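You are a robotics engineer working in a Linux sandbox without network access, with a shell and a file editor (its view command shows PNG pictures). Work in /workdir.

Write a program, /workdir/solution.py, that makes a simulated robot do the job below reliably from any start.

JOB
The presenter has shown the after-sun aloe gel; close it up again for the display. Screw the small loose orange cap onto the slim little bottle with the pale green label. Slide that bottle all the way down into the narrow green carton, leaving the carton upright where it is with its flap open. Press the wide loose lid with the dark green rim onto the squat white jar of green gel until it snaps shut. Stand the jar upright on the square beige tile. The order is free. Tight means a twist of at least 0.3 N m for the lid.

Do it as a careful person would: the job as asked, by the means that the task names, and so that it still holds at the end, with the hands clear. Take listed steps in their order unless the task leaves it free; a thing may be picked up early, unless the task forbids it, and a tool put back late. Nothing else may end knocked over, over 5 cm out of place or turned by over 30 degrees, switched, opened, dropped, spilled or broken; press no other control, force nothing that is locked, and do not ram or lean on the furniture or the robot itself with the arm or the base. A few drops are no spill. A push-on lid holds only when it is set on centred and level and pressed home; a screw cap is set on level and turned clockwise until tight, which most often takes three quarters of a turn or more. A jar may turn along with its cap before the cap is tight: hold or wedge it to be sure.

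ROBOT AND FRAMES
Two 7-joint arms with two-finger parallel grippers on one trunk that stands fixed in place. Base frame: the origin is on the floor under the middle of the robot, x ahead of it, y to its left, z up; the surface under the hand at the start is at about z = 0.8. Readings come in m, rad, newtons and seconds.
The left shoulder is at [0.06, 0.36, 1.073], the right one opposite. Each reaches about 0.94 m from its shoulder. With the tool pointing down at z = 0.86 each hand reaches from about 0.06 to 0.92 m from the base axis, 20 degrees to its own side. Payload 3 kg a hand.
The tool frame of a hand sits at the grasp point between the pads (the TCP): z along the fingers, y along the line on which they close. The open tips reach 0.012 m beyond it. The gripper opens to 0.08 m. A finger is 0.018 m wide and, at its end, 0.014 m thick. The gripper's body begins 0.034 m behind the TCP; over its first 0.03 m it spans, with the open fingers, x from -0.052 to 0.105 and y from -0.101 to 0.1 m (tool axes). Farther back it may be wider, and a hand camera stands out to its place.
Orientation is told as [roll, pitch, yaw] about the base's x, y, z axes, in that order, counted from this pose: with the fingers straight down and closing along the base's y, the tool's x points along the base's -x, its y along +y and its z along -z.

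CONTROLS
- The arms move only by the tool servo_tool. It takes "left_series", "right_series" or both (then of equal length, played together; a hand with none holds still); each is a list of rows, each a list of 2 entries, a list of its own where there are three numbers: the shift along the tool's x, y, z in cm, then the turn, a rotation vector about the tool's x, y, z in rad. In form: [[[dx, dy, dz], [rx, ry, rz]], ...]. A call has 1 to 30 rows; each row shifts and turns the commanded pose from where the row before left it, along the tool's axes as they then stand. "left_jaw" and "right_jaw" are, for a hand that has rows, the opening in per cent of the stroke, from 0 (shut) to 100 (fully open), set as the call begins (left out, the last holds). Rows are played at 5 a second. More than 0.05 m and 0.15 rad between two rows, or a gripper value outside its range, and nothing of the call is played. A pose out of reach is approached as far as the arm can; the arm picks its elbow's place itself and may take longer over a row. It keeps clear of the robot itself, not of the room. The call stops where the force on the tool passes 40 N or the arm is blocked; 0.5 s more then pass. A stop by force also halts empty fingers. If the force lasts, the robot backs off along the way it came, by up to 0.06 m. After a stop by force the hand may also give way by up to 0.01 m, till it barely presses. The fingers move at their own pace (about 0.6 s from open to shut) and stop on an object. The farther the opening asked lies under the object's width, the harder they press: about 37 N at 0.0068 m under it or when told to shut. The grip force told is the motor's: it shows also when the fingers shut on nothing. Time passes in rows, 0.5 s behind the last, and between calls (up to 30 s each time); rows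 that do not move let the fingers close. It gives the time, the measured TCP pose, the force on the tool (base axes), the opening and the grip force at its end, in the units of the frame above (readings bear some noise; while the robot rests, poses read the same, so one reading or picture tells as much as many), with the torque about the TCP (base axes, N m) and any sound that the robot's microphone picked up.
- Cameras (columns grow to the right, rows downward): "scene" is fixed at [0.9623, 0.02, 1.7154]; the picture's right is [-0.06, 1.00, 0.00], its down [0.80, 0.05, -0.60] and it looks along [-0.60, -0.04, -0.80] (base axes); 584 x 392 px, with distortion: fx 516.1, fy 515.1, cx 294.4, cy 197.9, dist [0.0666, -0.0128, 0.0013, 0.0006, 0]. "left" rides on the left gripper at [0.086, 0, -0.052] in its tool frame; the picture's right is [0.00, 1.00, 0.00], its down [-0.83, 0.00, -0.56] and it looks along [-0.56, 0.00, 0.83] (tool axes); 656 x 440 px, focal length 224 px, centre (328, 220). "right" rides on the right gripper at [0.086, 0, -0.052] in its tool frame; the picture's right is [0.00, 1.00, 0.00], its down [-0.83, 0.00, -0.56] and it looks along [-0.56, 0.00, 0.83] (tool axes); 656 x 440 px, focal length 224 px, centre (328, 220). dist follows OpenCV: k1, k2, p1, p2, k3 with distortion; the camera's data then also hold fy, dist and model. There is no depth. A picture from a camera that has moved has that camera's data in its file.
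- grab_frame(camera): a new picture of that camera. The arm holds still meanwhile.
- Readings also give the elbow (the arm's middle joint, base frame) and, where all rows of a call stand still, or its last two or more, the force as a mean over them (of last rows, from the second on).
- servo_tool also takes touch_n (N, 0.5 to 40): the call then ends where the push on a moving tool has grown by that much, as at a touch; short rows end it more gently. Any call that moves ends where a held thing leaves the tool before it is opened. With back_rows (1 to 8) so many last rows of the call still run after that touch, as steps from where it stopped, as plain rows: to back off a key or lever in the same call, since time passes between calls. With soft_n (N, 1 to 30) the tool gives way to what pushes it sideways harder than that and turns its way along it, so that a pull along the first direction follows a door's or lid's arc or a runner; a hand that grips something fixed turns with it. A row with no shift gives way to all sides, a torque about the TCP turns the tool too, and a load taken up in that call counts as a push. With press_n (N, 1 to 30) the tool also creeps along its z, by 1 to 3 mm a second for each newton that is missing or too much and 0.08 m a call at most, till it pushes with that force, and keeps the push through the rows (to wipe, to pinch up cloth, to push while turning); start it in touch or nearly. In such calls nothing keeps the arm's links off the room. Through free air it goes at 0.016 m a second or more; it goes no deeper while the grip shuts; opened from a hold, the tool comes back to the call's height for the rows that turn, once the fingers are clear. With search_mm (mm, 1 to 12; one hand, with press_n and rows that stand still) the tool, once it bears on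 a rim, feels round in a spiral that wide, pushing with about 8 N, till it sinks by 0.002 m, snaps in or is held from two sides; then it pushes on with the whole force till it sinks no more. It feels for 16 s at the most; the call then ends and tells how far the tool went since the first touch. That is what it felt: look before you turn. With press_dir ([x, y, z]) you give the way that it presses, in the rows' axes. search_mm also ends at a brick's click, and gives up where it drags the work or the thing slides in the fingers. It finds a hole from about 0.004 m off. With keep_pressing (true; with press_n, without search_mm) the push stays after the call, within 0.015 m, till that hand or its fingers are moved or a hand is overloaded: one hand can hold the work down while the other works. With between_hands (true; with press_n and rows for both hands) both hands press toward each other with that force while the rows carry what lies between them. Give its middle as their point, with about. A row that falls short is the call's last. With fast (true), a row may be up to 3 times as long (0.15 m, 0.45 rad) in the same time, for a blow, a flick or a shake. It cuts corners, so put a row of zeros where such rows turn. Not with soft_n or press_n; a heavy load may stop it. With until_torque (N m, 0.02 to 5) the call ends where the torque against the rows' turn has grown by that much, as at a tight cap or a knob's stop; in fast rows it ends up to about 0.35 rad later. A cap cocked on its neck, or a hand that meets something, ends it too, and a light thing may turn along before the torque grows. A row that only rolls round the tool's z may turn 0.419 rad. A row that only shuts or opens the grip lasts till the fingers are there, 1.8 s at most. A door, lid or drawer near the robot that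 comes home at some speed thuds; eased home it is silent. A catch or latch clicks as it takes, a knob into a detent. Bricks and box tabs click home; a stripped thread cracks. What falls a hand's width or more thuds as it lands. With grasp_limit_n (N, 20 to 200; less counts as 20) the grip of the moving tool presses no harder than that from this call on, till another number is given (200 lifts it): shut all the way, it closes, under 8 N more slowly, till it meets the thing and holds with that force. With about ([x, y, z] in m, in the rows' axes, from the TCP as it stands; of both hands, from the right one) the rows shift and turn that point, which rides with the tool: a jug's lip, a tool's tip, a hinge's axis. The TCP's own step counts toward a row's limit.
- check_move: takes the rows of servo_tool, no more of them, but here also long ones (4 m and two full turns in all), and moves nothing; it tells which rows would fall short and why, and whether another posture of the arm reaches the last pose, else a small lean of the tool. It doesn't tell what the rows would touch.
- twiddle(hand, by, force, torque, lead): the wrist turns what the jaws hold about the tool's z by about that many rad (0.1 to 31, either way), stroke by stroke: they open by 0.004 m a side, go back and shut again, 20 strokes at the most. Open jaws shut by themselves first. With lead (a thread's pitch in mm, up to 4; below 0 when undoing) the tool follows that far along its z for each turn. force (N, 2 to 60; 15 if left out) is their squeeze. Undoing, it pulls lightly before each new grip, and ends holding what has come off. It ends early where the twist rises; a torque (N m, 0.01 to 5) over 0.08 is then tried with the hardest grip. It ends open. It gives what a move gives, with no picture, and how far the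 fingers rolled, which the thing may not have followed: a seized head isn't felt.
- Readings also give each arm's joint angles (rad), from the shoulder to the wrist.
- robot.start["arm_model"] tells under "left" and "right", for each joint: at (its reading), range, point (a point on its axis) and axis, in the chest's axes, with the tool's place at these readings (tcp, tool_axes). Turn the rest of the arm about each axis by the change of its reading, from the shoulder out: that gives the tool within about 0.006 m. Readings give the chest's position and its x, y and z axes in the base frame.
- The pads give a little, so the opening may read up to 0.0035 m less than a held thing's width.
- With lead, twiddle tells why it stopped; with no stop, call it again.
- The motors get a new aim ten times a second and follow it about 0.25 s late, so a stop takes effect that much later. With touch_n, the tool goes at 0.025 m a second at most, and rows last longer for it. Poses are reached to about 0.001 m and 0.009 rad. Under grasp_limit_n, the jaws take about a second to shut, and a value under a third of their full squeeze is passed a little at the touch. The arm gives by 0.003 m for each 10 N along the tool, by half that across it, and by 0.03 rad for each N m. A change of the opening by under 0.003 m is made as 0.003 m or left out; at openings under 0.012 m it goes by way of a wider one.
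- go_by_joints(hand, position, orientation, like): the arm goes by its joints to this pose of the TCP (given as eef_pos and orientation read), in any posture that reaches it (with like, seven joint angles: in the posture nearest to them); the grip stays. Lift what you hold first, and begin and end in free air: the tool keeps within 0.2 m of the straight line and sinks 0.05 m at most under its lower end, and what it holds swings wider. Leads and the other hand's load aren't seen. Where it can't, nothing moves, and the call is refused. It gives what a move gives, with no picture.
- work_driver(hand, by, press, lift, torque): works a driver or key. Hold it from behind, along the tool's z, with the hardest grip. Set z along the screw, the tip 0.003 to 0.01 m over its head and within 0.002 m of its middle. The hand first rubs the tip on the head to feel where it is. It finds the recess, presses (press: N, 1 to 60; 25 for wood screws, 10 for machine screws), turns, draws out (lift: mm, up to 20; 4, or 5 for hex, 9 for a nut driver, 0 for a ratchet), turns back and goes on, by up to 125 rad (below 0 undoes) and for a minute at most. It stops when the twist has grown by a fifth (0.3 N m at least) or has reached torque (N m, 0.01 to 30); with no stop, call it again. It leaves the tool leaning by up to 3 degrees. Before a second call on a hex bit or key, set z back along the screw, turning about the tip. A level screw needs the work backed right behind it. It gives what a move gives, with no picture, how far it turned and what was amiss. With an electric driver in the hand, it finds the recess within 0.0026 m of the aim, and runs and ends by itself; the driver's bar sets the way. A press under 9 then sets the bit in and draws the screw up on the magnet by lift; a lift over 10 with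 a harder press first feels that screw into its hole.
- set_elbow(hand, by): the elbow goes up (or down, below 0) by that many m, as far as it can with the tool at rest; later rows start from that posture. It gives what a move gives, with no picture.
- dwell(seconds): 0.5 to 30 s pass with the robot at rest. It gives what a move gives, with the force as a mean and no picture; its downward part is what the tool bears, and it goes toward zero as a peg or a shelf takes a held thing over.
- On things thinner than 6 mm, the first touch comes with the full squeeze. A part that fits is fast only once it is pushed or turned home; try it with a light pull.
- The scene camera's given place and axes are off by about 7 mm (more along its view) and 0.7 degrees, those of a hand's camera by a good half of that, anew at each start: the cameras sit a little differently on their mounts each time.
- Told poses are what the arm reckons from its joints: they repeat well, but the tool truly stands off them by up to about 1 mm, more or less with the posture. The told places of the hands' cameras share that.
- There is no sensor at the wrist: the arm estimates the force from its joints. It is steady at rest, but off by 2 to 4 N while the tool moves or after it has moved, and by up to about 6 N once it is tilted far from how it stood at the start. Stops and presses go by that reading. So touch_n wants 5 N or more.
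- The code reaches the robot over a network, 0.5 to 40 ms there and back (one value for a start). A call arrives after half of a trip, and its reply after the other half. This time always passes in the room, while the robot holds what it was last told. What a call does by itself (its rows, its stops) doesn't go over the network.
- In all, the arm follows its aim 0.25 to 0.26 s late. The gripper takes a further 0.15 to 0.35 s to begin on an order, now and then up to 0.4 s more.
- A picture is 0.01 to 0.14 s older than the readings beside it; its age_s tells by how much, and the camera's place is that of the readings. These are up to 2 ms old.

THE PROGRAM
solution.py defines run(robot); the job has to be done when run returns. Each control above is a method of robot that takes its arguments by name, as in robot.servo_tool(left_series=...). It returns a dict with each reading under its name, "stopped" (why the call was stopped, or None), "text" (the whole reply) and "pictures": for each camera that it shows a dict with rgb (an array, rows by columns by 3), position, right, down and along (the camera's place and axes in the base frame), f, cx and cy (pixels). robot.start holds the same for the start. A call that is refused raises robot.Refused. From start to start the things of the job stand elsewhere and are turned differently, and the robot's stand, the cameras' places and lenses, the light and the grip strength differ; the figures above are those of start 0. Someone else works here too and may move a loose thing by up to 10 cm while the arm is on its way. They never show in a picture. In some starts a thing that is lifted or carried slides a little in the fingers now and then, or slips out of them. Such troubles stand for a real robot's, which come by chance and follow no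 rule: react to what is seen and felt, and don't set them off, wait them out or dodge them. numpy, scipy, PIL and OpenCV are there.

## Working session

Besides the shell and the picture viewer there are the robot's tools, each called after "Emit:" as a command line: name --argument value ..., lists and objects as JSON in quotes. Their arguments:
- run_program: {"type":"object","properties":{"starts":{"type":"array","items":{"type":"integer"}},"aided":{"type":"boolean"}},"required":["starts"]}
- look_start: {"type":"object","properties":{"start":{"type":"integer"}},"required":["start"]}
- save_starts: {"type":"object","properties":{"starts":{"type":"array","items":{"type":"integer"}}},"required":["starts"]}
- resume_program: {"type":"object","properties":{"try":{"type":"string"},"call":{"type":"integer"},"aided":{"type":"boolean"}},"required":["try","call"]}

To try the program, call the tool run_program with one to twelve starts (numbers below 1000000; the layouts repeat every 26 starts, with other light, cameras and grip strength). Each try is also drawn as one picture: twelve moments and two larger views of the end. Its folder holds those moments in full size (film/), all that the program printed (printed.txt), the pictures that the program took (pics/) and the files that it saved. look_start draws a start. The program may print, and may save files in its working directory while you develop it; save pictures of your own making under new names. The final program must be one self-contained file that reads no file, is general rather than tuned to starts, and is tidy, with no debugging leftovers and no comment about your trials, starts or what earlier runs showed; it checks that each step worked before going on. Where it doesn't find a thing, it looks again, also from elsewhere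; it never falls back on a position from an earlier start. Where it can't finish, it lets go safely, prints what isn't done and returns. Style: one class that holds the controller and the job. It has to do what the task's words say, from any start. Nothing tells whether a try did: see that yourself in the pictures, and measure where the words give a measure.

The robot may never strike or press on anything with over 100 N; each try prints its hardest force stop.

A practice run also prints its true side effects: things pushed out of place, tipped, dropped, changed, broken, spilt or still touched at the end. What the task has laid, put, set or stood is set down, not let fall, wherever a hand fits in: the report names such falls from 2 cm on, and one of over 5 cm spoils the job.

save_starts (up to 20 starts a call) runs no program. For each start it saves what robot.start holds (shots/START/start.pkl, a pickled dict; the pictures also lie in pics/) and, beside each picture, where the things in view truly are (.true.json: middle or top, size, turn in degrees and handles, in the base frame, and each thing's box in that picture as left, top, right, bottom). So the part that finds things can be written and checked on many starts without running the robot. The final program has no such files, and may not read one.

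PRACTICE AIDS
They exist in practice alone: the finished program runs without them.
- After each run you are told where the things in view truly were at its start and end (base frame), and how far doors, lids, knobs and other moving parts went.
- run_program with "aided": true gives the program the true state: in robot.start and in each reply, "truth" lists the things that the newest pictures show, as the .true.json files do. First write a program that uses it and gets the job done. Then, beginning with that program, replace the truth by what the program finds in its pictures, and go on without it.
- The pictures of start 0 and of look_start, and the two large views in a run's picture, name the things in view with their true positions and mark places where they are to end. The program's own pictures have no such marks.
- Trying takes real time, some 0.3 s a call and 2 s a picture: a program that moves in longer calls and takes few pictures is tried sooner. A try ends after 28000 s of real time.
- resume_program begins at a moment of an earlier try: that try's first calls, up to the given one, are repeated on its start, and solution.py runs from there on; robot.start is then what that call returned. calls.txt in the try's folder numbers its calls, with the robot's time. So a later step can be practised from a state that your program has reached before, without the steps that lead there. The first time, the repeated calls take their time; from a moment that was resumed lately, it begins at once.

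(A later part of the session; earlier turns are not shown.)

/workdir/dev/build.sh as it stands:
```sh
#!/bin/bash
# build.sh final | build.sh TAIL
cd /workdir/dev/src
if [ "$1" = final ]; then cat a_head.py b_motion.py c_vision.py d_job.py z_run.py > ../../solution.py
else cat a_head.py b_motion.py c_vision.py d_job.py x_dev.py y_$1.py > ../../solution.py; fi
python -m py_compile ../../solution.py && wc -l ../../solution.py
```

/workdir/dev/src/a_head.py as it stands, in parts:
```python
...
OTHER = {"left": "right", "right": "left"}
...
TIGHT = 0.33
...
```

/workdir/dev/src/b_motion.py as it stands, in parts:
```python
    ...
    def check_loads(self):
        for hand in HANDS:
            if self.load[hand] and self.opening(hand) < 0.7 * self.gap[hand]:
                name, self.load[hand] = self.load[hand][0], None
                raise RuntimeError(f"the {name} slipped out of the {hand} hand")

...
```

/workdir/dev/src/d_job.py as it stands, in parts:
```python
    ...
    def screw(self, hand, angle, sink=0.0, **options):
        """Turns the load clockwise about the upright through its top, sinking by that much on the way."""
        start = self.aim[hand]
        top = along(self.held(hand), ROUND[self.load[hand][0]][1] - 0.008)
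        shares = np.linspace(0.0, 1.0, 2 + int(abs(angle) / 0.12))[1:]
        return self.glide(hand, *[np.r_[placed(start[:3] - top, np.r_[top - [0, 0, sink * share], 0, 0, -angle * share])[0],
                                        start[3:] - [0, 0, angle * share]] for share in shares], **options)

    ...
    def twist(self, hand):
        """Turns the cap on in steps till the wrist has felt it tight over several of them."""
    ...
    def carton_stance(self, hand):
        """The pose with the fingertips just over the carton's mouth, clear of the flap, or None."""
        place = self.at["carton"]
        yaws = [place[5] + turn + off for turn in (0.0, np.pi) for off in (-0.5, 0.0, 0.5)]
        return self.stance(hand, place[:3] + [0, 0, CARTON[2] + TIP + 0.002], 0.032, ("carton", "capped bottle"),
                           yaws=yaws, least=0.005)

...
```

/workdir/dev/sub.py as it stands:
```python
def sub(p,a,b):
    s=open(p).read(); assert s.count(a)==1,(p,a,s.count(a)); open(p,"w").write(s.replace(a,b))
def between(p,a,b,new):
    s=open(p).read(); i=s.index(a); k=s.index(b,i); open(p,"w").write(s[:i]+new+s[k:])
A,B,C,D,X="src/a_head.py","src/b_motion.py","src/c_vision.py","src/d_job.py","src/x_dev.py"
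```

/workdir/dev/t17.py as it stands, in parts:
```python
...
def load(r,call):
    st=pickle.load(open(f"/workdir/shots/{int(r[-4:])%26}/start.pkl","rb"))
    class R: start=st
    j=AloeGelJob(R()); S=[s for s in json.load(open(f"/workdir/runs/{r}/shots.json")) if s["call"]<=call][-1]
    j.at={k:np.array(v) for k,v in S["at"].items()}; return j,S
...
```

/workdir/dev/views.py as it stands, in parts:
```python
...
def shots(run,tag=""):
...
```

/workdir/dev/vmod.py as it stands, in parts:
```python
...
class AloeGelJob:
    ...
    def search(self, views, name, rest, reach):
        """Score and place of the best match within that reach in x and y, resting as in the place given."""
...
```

```bash
cd /workdir/dev && cat > tw2.py <<'E'
import re,glob,sys,numpy as np
for r in sorted(sum((glob.glob(f"/workdir/runs/{p}*") for p in sys.argv[1:]),[])):
    L=[l for l in open(r+"/out.txt") if not l.startswith("  #")]
    ks=[k for k,l in enumerate(L) if "twist/screw" in l]
    if not ks: continue
    k0=ks[0]; k1=k0
    while "twist/screw" in L[k1]: k1+=1
    S=json=__import__("json").load(open(r+"/shots.json")); b=c=None
    for s in S[:6]:
        b=s["truth"].get("bottle",{}).get("yaw",b); c=s["truth"].get("cap",{}).get("yaw",c)
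    rel=[];B=[]
    for l in L:
        m=re.search(r"bottle\[[^]]*\]y(-?\d+)",l); b=int(m.group(1)) if m else b
        m=re.search(r"cap\[[^]]*\]y(-?\d+)",l); c=int(m.group(1)) if m else c
        rel.append(c-b); B.append(b)
    ks=max(k for k,l in enumerate(L[:k0]) if "set_on/touch" in l)
    print(r[-13:-10],r[-4:],re.search(r" g([\d.]+)",L[k0]).group(1),[int((rel[ks]-x)%360) for x in rel[k0-1:k1+1]][:14],"bottle",[int((B[k0-1]-x+5)%360-5) for x in B[k0:k1]][:12])
E
python tw2.py 020 018 017 016
```

```text
016 2002 36.7 [243, 252, 260, 263, 263, 270, 271, 271, 271, 270] bottle [0, 1, 3, 12, 14, 21, 21, 20]
016 2004 44.4 [244, 253, 259, 260, 267, 271, 271, 271, 270] bottle [0, 3, 11, 12, 16, 25, 24]
016 2005 36.9 [242, 251, 258, 259, 265, 268, 270, 270, 270] bottle [0, 2, 10, 11, 17, 18, 17]
017 2006 40.7 [48, 56, 63, 71, 76, 76, 76, 76, 76] bottle [1, 3, 4, 6, 6, 6, 5]
017 2007 28.2 [15, 23, 26, 32, 35, 35, 35, 36, 35, 36] bottle [1, 8, 11, 11, 11, 11, 11, 11]
017 2008 33.8 [276, 285, 290, 296, 302, 304, 304, 303, 303] bottle [0, 4, 5, 6, 5, 5, 5]
018 2010 29.4 [242, 251, 259, 260, 261, 263, 263, 263, 262] bottle [0, 1, 0, 2, 6, 6, 5]
018 2011 30.1 [233, 242, 250, 259, 262, 262, 262, 262, 262] bottle [0, 1, 1, 1, 1, 1, 0]
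018 2012 32.8 [242, 251, 258, 260, 264, 267, 271, 271, 270] bottle [0, 2, 10, 13, 19, 23, 22]
018 2015 29.1 [243, 252, 260, 262, 262, 267, 271, 270, 270, 269] bottle [0, 1, 1, 1, 2, 1, 1, 1]
018 2016 31.2 [243, 249, 257, 262, 262, 265, 270, 270, 270] bottle [2, 4, 4, 4, 5, 6, 5]
018 2017 29.6 [244, 252, 260, 266, 271, 272, 271, 271, 270] bottle [0, 1, 3, 3, 3, 4, 3]
020 2011 30.0 [244, 251, 255, 260, 268, 271, 271, 270, 270] bottle [1, 6, 10, 11, 16, 25, 25]
020 2013 31.0 [242, 249, 257, 262, 266, 266, 266, 266, 266] bottle [2, 3, 6, 6, 6, 6, 5]
020 2014 43.2 [242, 251, 259, 262, 264, 269, 270, 270, 270, 269] bottle [0, 1, 7, 14, 18, 22, 22, 21]
020 2015 28.8 [243, 250, 259, 260, 260, 262, 263, 263, 265, 265, 264] bottle [2, 2, 3, 3, 3, 4, 3, 5, 4]
020 2018 30.8 [243, 251, 260, 264, 264, 265, 271, 270, 269] bottle [1, 1, 1, 1, 1, 1, 1]
020 2019 37.9 [243, 250, 254, 262, 268, 271, 271, 271, 271, 271, 271, 271, 271, 271] bottle [2, 8, 8, 9, 13, 21, 21, 21, 22, 21, 21, 22]
020 2020 34.9 [243, 252, 259, 264, 266, 271, 271, 270, 270] bottle [0, 1, 2, 8, 8, 8, 8]
020 2021 34.2 [244, 252, 256, 261, 267, 268, 268, 267, 267] bottle [1, 1, 2, 3, 2, 2, 2]
020 2022 41.4 [244, 252, 258, 266, 271, 271, 272, 271, 271, 270] bottle [1, 4, 5, 9, 12, 11, 12, 11]
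020 2023 38.2 [243, 250, 258, 258, 262, 263, 269, 269, 269] bottle [1, 3, 12, 13, 20, 21, 20]
020 2024 28.0 [243, 252, 260, 268, 271, 272, 271, 271, 270] bottle [0, 1, 2, 2, 2, 12, 11]
020 2025 27.1 [243, 251, 260, 265, 267, 271, 271, 271, 271, 270, 271, 271, 271, 271] bottle [0, 0, 2, 8, 8, 8, 8, 8, 8, 8, 8, 8]
```

```bash
cd /workdir/dev && cat > e3.py <<'E'
from sub import *
between(D,'    def twist(','    def carton_stance(','''    def twist(self, hand):
        """Turns the cap on till the fingers slip, and checks the twist that the two wrists have felt."""
        def between_wrists():
            return (self.now[hand + "_torque"][2] - self.now[OTHER[hand] + "_torque"][2]) / 2

        slack, felt = between_wrists(), []
        for step in range(16):
            self.screw(hand, 0.23)
            self.check_loads()
            felt.append(between_wrists() - slack)
            if step >= 9 and np.convolve(felt, np.ones(3) / 3, "valid").max() > TIGHT:
                self.screw(hand, -0.03)
                return
        raise RuntimeError("the cap does not get tight")

''')
E
python e3.py; sed -i 's/^PLAN = .*/PLAN = ["cap"]; TILT = 0.45/' src/y_drop.py; ./build.sh drop; sed -i 's/\[:14\],"bottle"/[:14],"b"/' tw2.py
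```

```text
1219 ../../solution.py
```

Emit:
run_program --starts '[2019,2010,2011,2013,2015,2021]' --aided true

```text
start 2019: the program ran to its end; ended at 223 s after 139 calls; force stops 0; side effects: none; picture: runs/021_start2019/film.png
truly, at the start (base frame, m): aloe gel bottle middle [0.571, 0.298, 0.861], turned 33.0 degrees; gel carton top [0.41, 0.174, 0.802], turned 147.0 degrees; aloe gel jar middle [0.468, 0.026, 0.825], turned -135.0 degrees; swatch tile middle [0.468, -0.302, 0.806], turned 174.0 degrees; gel carton lid middle [0.388, 0.14, 0.94], turned to 170.0 degrees (shut 0.0, open 170.0); lid middle [0.48, 0.28, 0.808], turned -90.0 degrees; gel carton middle [0.41, 0.174, 0.868], turned 147.0 degrees; lid middle [0.65, -0.04, 0.805], turned -90.0 degrees; blue shuttlecock middle [0.755, -0.218, 0.821], turned 25.0 degrees; pink shuttlecock middle [0.768, -0.116, 0.821], turned -41.0 degrees; face mask sachet middle [0.82, 0.202, 0.802]; blue badminton racket middle [0.861, 0.334, 0.814], turned 110.0 degrees; face mask sachet middle [0.812, 0.085, 0.804]; diving mask middle [0.817, -0.385, 0.85], turned -90.0 degrees
truly, at the end (base frame, m): gel carton top [0.412, 0.17, 0.802], turned 145.0 degrees; aloe gel jar middle [0.471, -0.3, 0.837], turned -170.0 degrees; swatch tile middle [0.468, -0.302, 0.806], turned 174.0 degrees; water mist bottle trigger middle [0.58, -0.619, 0.98], turned to -0.0 degrees (shut 0.0, open 20.0); makeup brush middle [0.42, -0.58, 0.816], turned -70.0 degrees; water mist bottle middle [0.58, -0.65, 0.912], turned -90.0 degrees; lid middle [0.471, -0.3, 0.86], turned -106.0 degrees
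truly, parts that move: gel carton lid turns from 0 (shut) to 170 (open) degrees: 170 at the start, 170 to 170 on the way, 170 at the end; gel carton tuck flap turns from 0 (shut) to 80 (open) degrees: 19.5 at the start, 19.5 to 19.6 on the way, 19.6 at the end; water mist bottle trigger turns from 0 (shut) to 20 (open) degrees: -0 at the start, -0 to -0 on the way, -0 at the end; body mask box lid turns from 0 (shut) to 170 (open) degrees: -0 at the start, -0 to -0 on the way, -0 at the end; face mask box lid turns from 0 (shut) to 170 (open) degrees: -0 at the start, -0 to -0 on the way, -0 at the end
Setback: the cap slipped out of the left hand

start 2010: the program ran to its end; ended at 258 s after 156 calls; force stops 0; side effects: none; picture: runs/021_start2010/film.png
truly, at the start (base frame, m): aloe gel bottle middle [0.445, -0.084, 0.861], turned -64.0 degrees; gel carton top [0.415, 0.065, 0.802], turned 174.0 degrees; aloe gel jar middle [0.431, 0.153, 0.825], turned 28.0 degrees; swatch tile middle [0.597, -0.199, 0.806], turned -24.0 degrees; gel carton tuck flap middle [0.409, 0.008, 0.95], turned to 19.5 degrees (shut 0.0, open 80.0); gel carton lid middle [0.411, 0.025, 0.94], turned to 170.0 degrees (shut 0.0, open 170.0); lid middle [0.48, 0.28, 0.808], turned -90.0 degrees; gel carton middle [0.415, 0.065, 0.868], turned 174.0 degrees; face mask sachet middle [0.82, 0.202, 0.802]; lid middle [0.65, -0.04, 0.805], turned -90.0 degrees; blue shuttlecock middle [0.755, -0.218, 0.821], turned 25.0 degrees; face mask sachet middle [0.812, 0.085, 0.804]; blue badminton racket middle [0.861, 0.334, 0.814], turned 110.0 degrees; face mask sachet middle [0.885, 0.172, 0.814]; body mask box lid middle [1.004, 0.124, 1.005], turned to -0.0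 degrees (shut 0.0, open 170.0); pink shuttlecock middle [0.768, -0.116, 0.821], turned -41.0 degrees
truly, at the end (base frame, m): aloe gel bottle middle [0.415, 0.067, 0.863], turned -110.0 degrees; gel carton top [0.415, 0.065, 0.802], turned 174.0 degrees; aloe gel jar middle [0.598, -0.202, 0.837], turned 31.0 degrees; swatch tile middle [0.597, -0.199, 0.806], turned -24.0 degrees; water mist bottle trigger middle [0.58, -0.619, 0.98], turned to -0.0 degrees (shut 0.0, open 20.0); makeup brush middle [0.42, -0.58, 0.816], turned -70.0 degrees; water mist bottle middle [0.58, -0.65, 0.912], turned -90.0 degrees
truly, parts that move: gel carton tuck flap turns from 0 (shut) to 80 (open) degrees: 19.5 at the start, 19.5 to 19.6 on the way, 19.6 at the end; gel carton lid turns from 0 (shut) to 170 (open) degrees: 170 at the start, 170 to 170 on the way, 170 at the end; body mask box lid turns from 0 (shut) to 170 (open) degrees: -0 at the start, -0 to -0 on the way, -0 at the end; water mist bottle trigger turns from 0 (shut) to 20 (open) degrees: -0 at the start, -0 to -0 on the way, -0 at the end; face mask box lid turns from 0 (shut) to 170 (open) degrees: -0 at the start, -0 to -0 on the way, -0 at the end
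Setback: the cap slipped out of the left hand

start 2011: the program ran to its end; ended at 281 s after 172 calls; force stops 0; side effects: none; picture: runs/021_start2011/film.png
truly, at the start (base frame, m): aloe gel bottle middle [0.53, 0.058, 0.861], turned 23.0 degrees; gel carton top [0.491, 0.218, 0.802], turned -120.0 degrees; aloe gel jar middle [0.57, 0.13, 0.825], turned 96.0 degrees; swatch tile middle [0.549, -0.299, 0.806], turned 112.0 degrees; gel carton tuck flap middle [0.541, 0.189, 0.95], turned to 19.5 degrees (shut 0.0, open 80.0); gel carton lid middle [0.526, 0.198, 0.94], turned to 170.0 degrees (shut 0.0, open 170.0); pink shuttlecock middle [0.718, -0.116, 0.821], turned -41.0 degrees; blue shuttlecock middle [0.705, -0.218, 0.821], turned 25.0 degrees; lid middle [0.6, -0.04, 0.805], turned -90.0 degrees; face mask box lid middle [0.954, -0.055, 1.005], turned to -0.0 degrees (shut 0.0, open 170.0); gel carton middle [0.491, 0.218, 0.868], turned -120.0 degrees; face mask sachet middle [0.798, 0.01, 0.807]; face mask sachet middle [0.8, 0.01, 0.802]; face mask box middle [0.954, -0.055, 0.902], turned -89.0 degrees; diving mask middle [0.767, -0.385, 0.85], turned -90.0 degrees; face mask sachet middle [0.762, 0.085, 0.804]
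truly, at the end (base frame, m): aloe gel bottle middle [0.496, 0.221, 0.863], turned -91.0 degrees; gel carton top [0.491, 0.217, 0.802], turned -119.0 degrees; aloe gel jar middle [0.552, -0.3, 0.837], turned 49.0 degrees; swatch tile middle [0.549, -0.299, 0.806], turned 112.0 degrees; water mist bottle trigger middle [0.53, -0.619, 0.98], turned to -0.0 degrees (shut 0.0, open 20.0); water mist bottle middle [0.53, -0.65, 0.912], turned -90.0 degrees; makeup brush middle [0.37, -0.58, 0.816], turned -70.0 degrees
truly, parts that move: gel carton tuck flap turns from 0 (shut) to 80 (open) degrees: 19.5 at the start, 19.5 to 19.5 on the way, 19.5 at the end; gel carton lid turns from 0 (shut) to 170 (open) degrees: 170 at the start, 170 to 170 on the way, 170 at the end; face mask box lid turns from 0 (shut) to 170 (open) degrees: -0 at the start, -0 to -0 on the way, -0 at the end; water mist bottle trigger turns from 0 (shut) to 20 (open) degrees: -0 at the start, -0 to -0 on the way, -0 at the end; body mask box lid turns from 0 (shut) to 170 (open) degrees: -0 at the start, -0 to -0 on the way, -0 at the end
Setback: the cap slipped out of the left hand

start 2013: the program ran to its end; ended at 284 s after 175 calls; force stops 0; side effects: none; picture: runs/021_start2013/film.png
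truly, at the start (base frame, m): aloe gel bottle middle [0.454, 0.102, 0.861], turned 104.0 degrees; gel carton top [0.413, 0.043, 0.802], turned -74.0 degrees; aloe gel jar middle [0.532, 0.264, 0.825], turned 165.0 degrees; swatch tile middle [0.342, -0.066, 0.806], turned -174.0 degrees; gel carton tuck flap middle [0.469, 0.058, 0.95], turned to 19.5 degrees (shut 0.0, open 80.0); gel carton lid middle [0.452, 0.054, 0.94], turned to 170.0 degrees (shut 0.0, open 170.0); gel carton middle [0.413, 0.043, 0.868], turned -74.0 degrees; lid middle [0.38, 0.28, 0.808], turned -90.0 degrees; lid middle [0.55, -0.04, 0.805], turned -90.0 degrees; pink shuttlecock middle [0.668, -0.116, 0.821], turned -41.0 degrees; blue shuttlecock middle [0.655, -0.218, 0.821], turned 25.0 degrees; face mask sachet middle [0.712, 0.085, 0.804]; blue badminton racket middle [0.761, 0.334, 0.814], turned 110.0 degrees; face mask sachet middle [0.748, 0.01, 0.807]; face mask sachet middle [0.75, 0.01, 0.802]; face mask sachet middle [0.72, 0.202, 0.802]
truly, at the end (base frame, m): aloe gel bottle middle [0.413, 0.044, 0.863], turned -56.0 degrees; gel carton top [0.413, 0.043, 0.802], turned -74.0 degrees; aloe gel jar middle [0.343, -0.063, 0.837], turned 162.0 degrees; swatch tile middle [0.342, -0.066, 0.806], turned -174.0 degrees; water mist bottle trigger middle [0.48, -0.619, 0.98], turned to -0.0 degrees (shut 0.0, open 20.0); water mist bottle middle [0.48, -0.65, 0.912], turned -90.0 degrees; makeup brush middle [0.32, -0.58, 0.816], turned -70.0 degrees
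truly, parts that move: gel carton tuck flap turns from 0 (shut) to 80 (open) degrees: 19.5 at the start, 19.5 to 19.5 on the way, 19.5 at the end; gel carton lid turns from 0 (shut) to 170 (open) degrees: 170 at the start, 170 to 170 on the way, 170 at the end; water mist bottle trigger turns from 0 (shut) to 20 (open) degrees: -0 at the start, -0 to -0 on the way, -0 at the end; body mask box lid turns from 0 (shut) to 170 (open) degrees: -0 at the start, -0 to -0 on the way, -0 at the end; face mask box lid turns from 0 (shut) to 170 (open) degrees: -0 at the start, -0 to -0 on the way, -0 at the end
Setback: the cap slipped out of the left hand

start 2015: the program ran to its end; ended at 346 s after 217 calls; force stops 0; side effects: none; picture: runs/021_start2015/film.png
truly, at the start (base frame, m): aloe gel bottle middle [0.47, 0.097, 0.861], turned -54.0 degrees; gel carton top [0.538, -0.196, 0.802], turned 169.0 degrees; aloe gel jar middle [0.503, 0.308, 0.825], turned -173.0 degrees; swatch tile middle [0.451, -0.355, 0.806], turned -60.0 degrees; gel carton lid middle [0.531, -0.236, 0.94], turned to 170.0 degrees (shut 0.0, open 170.0); gel carton tuck flap middle [0.527, -0.253, 0.95], turned to 19.5 degrees (shut 0.0, open 80.0); gel carton middle [0.538, -0.196, 0.868], turned 169.0 degrees; blue shuttlecock middle [0.655, -0.218, 0.821], turned 25.0 degrees; pink shuttlecock middle [0.668, -0.116, 0.821], turned -41.0 degrees; lid middle [0.55, -0.04, 0.805], turned -90.0 degrees; lid middle [0.38, 0.28, 0.808], turned -90.0 degrees; face mask sachet middle [0.72, 0.202, 0.802]; diving mask middle [0.717, -0.386, 0.85], turned -90.0 degrees; blue badminton racket middle [0.761, 0.334, 0.814], turned 110.0 degrees; face mask sachet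 middle [0.748, 0.01, 0.807]; face mask sachet middle [0.75, 0.01, 0.802]
truly, at the end (base frame, m): gel carton top [0.537, -0.196, 0.802], turned 170.0 degrees; aloe gel jar middle [0.45, -0.357, 0.837], turned 94.0 degrees; swatch tile middle [0.451, -0.355, 0.806], turned -60.0 degrees; water mist bottle trigger middle [0.48, -0.619, 0.98], turned to -0.0 degrees (shut 0.0, open 20.0); water mist bottle middle [0.48, -0.65, 0.912], turned -90.0 degrees; makeup brush middle [0.32, -0.58, 0.816], turned -70.0 degrees; lid middle [0.45, -0.357, 0.86], turned -179.0 degrees; gel carton tuck flap middle [0.527, -0.253, 0.95], turned to 19.5 degrees (shut 0.0, open 80.0)
truly, parts that move: gel carton lid turns from 0 (shut) to 170 (open) degrees: 170 at the start, 170 to 170 on the way, 170 at the end; gel carton tuck flap turns from 0 (shut) to 80 (open) degrees: 19.5 at the start, 19.5 to 19.5 on the way, 19.5 at the end; body mask box lid turns from 0 (shut) to 170 (open) degrees: -0 at the start, -0 to -0 on the way, -0 at the end; face mask box lid turns from 0 (shut) to 170 (open) degrees: -0 at the start, -0 to -0 on the way, -0 at the end; water mist bottle trigger turns from 0 (shut) to 20 (open) degrees: -0 at the start, -0 to -0 on the way, -0 at the end; kitchen scale tare button slides from 0 (shut) to 2 (open) mm: -0 at the start, -0 to -0 on the way, -0 at the end
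Setback: the cap slipped out of the left hand
Setback: the cap does not get tight

start 2021: the program ran to its end; ended at 251 s after 155 calls; force stops 0; side effects: none; picture: runs/021_start2021/film.png
truly, at the start (base frame, m): aloe gel bottle middle [0.38, 0.249, 0.861], turned -119.0 degrees; gel carton top [0.367, -0.052, 0.802], turned -24.0 degrees; aloe gel jar middle [0.483, -0.034, 0.825], turned -152.0 degrees; swatch tile middle [0.493, -0.269, 0.806], turned 52.0 degrees; gel carton lid middle [0.384, -0.015, 0.94], turned to 170.0 degrees (shut 0.0, open 170.0); gel carton tuck flap middle [0.391, 0.0, 0.95], turned to 19.5 degrees (shut 0.0, open 80.0); gel carton middle [0.367, -0.052, 0.868], turned -24.0 degrees; lid middle [0.6, -0.09, 0.805], turned -90.0 degrees; lid middle [0.43, 0.23, 0.808], turned -90.0 degrees; pink shuttlecock middle [0.718, -0.166, 0.821], turned -41.0 degrees; blue shuttlecock middle [0.705, -0.268, 0.821], turned 25.0 degrees; blue badminton racket middle [0.811, 0.284, 0.814], turned 110.0 degrees; face mask sachet middle [0.77, 0.152, 0.802]; face mask sachet middle [0.798, -0.04, 0.807]; face mask sachet middle [0.8, -0.04, 0.802]; face mask sachet middle [0.762, 0.035, 0.804]
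truly, at the end (base frame, m): aloe gel bottle middle [0.366, -0.053, 0.863], turned -143.0 degrees; gel carton top [0.367, -0.052, 0.802], turned -24.0 degrees; aloe gel jar middle [0.496, -0.274, 0.837], turned 132.0 degrees; swatch tile middle [0.493, -0.269, 0.806], turned 52.0 degrees; water mist bottle trigger middle [0.53, -0.669, 0.98], turned to -0.0 degrees (shut 0.0, open 20.0); water mist bottle middle [0.53, -0.7, 0.912], turned -90.0 degrees; makeup brush middle [0.37, -0.63, 0.816], turned -70.0 degrees
truly, parts that move: gel carton lid turns from 0 (shut) to 170 (open) degrees: 170 at the start, 170 to 170 on the way, 170 at the end; gel carton tuck flap turns from 0 (shut) to 80 (open) degrees: 19.5 at the start, 19.5 to 19.5 on the way, 19.5 at the end; body mask box lid turns from 0 (shut) to 170 (open) degrees: -0 at the start, -0 to -0 on the way, -0 at the end; face mask box lid turns from 0 (shut) to 170 (open) degrees: -0 at the start, -0 to -0 on the way, -0 at the end; kitchen scale tare button slides from 0 (shut) to 2 (open) mm: -0 at the start, -0 to -0 on the way, -0 at the end; water mist bottle trigger turns from 0 (shut) to 20 (open) degrees: -0 at the start, -0 to -0 on the way, -0 at the end
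Setback: the cap slipped out of the left hand
```

```bash
cd /workdir/dev && ls && ls /workdir/runs | tail -20 && wc -l src/*.py && python tw2.py 021 | tail -80
```

```text
base.py
build.sh
cal.pkl
col.py
common.py
dl.sh
draw.py
e1.py
e2.py
e3.py
geo.py
geo2.py
kin.py
lg.sh
mkscenes.py
mont.py
old
plan.py
rect.py
scenes.pkl
short.py
sim.py
src
sub.py
t1.py
t10.py
t11.py
t12.py
t13.py
t14.py
t15.py
t16.py
t17.py
t18.py
t19.py
t2.py
t20.py
t3.py
t4.py
t5.py
t6.py
t7.py
t8.py
t9.py
tw.py
tw2.py
v
views.py
vmod.py
vt.py
018_start2017
019_start2017
020_start2011
020_start2013
020_start2014
020_start2015
020_start2018
020_start2019
020_start2020
020_start2021
020_start2022
020_start2023
020_start2024
020_start2025
021_start2010
021_start2011
021_start2013
021_start2015
021_start2019
021_start2021
  264 src/a_head.py
  198 src/b_motion.py
  243 src/c_vision.py
  429 src/d_job.py
   63 src/x_aided.py
   58 src/x_dev.py
   27 src/y_drop.py
   16 src/y_elbow.py
    4 src/y_plain.py
    6 src/y_upset.py
    4 src/z_run.py
 1312 total
021 2010 30.9 [241, 251, 257, 262, 269, 269, 269, 270, 270, 270, 270, 269, 270] b [3, 4, 6, 7, 7, 7, 6, 7, 7, 7, 6]
021 2011 29.8 [242, 250, 257, 262, 263, 264, 265, 265, 270, 270, 270, 269, 270] b [5, 7, 8, 9, 8, 9, 9, 10, 10, 10, 10]
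021 2013 31.0 [242, 252, 258, 271, 270, 270, 271, 270, 270, 270, 270, 270, 270] b [3, 10, 10, 22, 22, 22, 36, 49, 62, 74, 73]
021 2015 29.0 [242, 255, 262, 265, 269, 270, 270, 270, 271, 271, 270, 270, 270, 271] b [0, 4, 11, 12, 24, 37, 50, 61, 74, 87, 100, 113]
021 2019 37.9 [243, 251, 257, 263, 263, 264, 265, 265, 265, 265, 265, 264, 264] b [5, 9, 9, 9, 9, 9, 9, 9, 9, 9, 9]
021 2021 34.1 [244, 256, 261, 263, 265, 265, 266, 265, 265, 265, 271, 270, 270] b [1, 2, 2, 2, 3, 2, 3, 2, 3, 3, 2]
```

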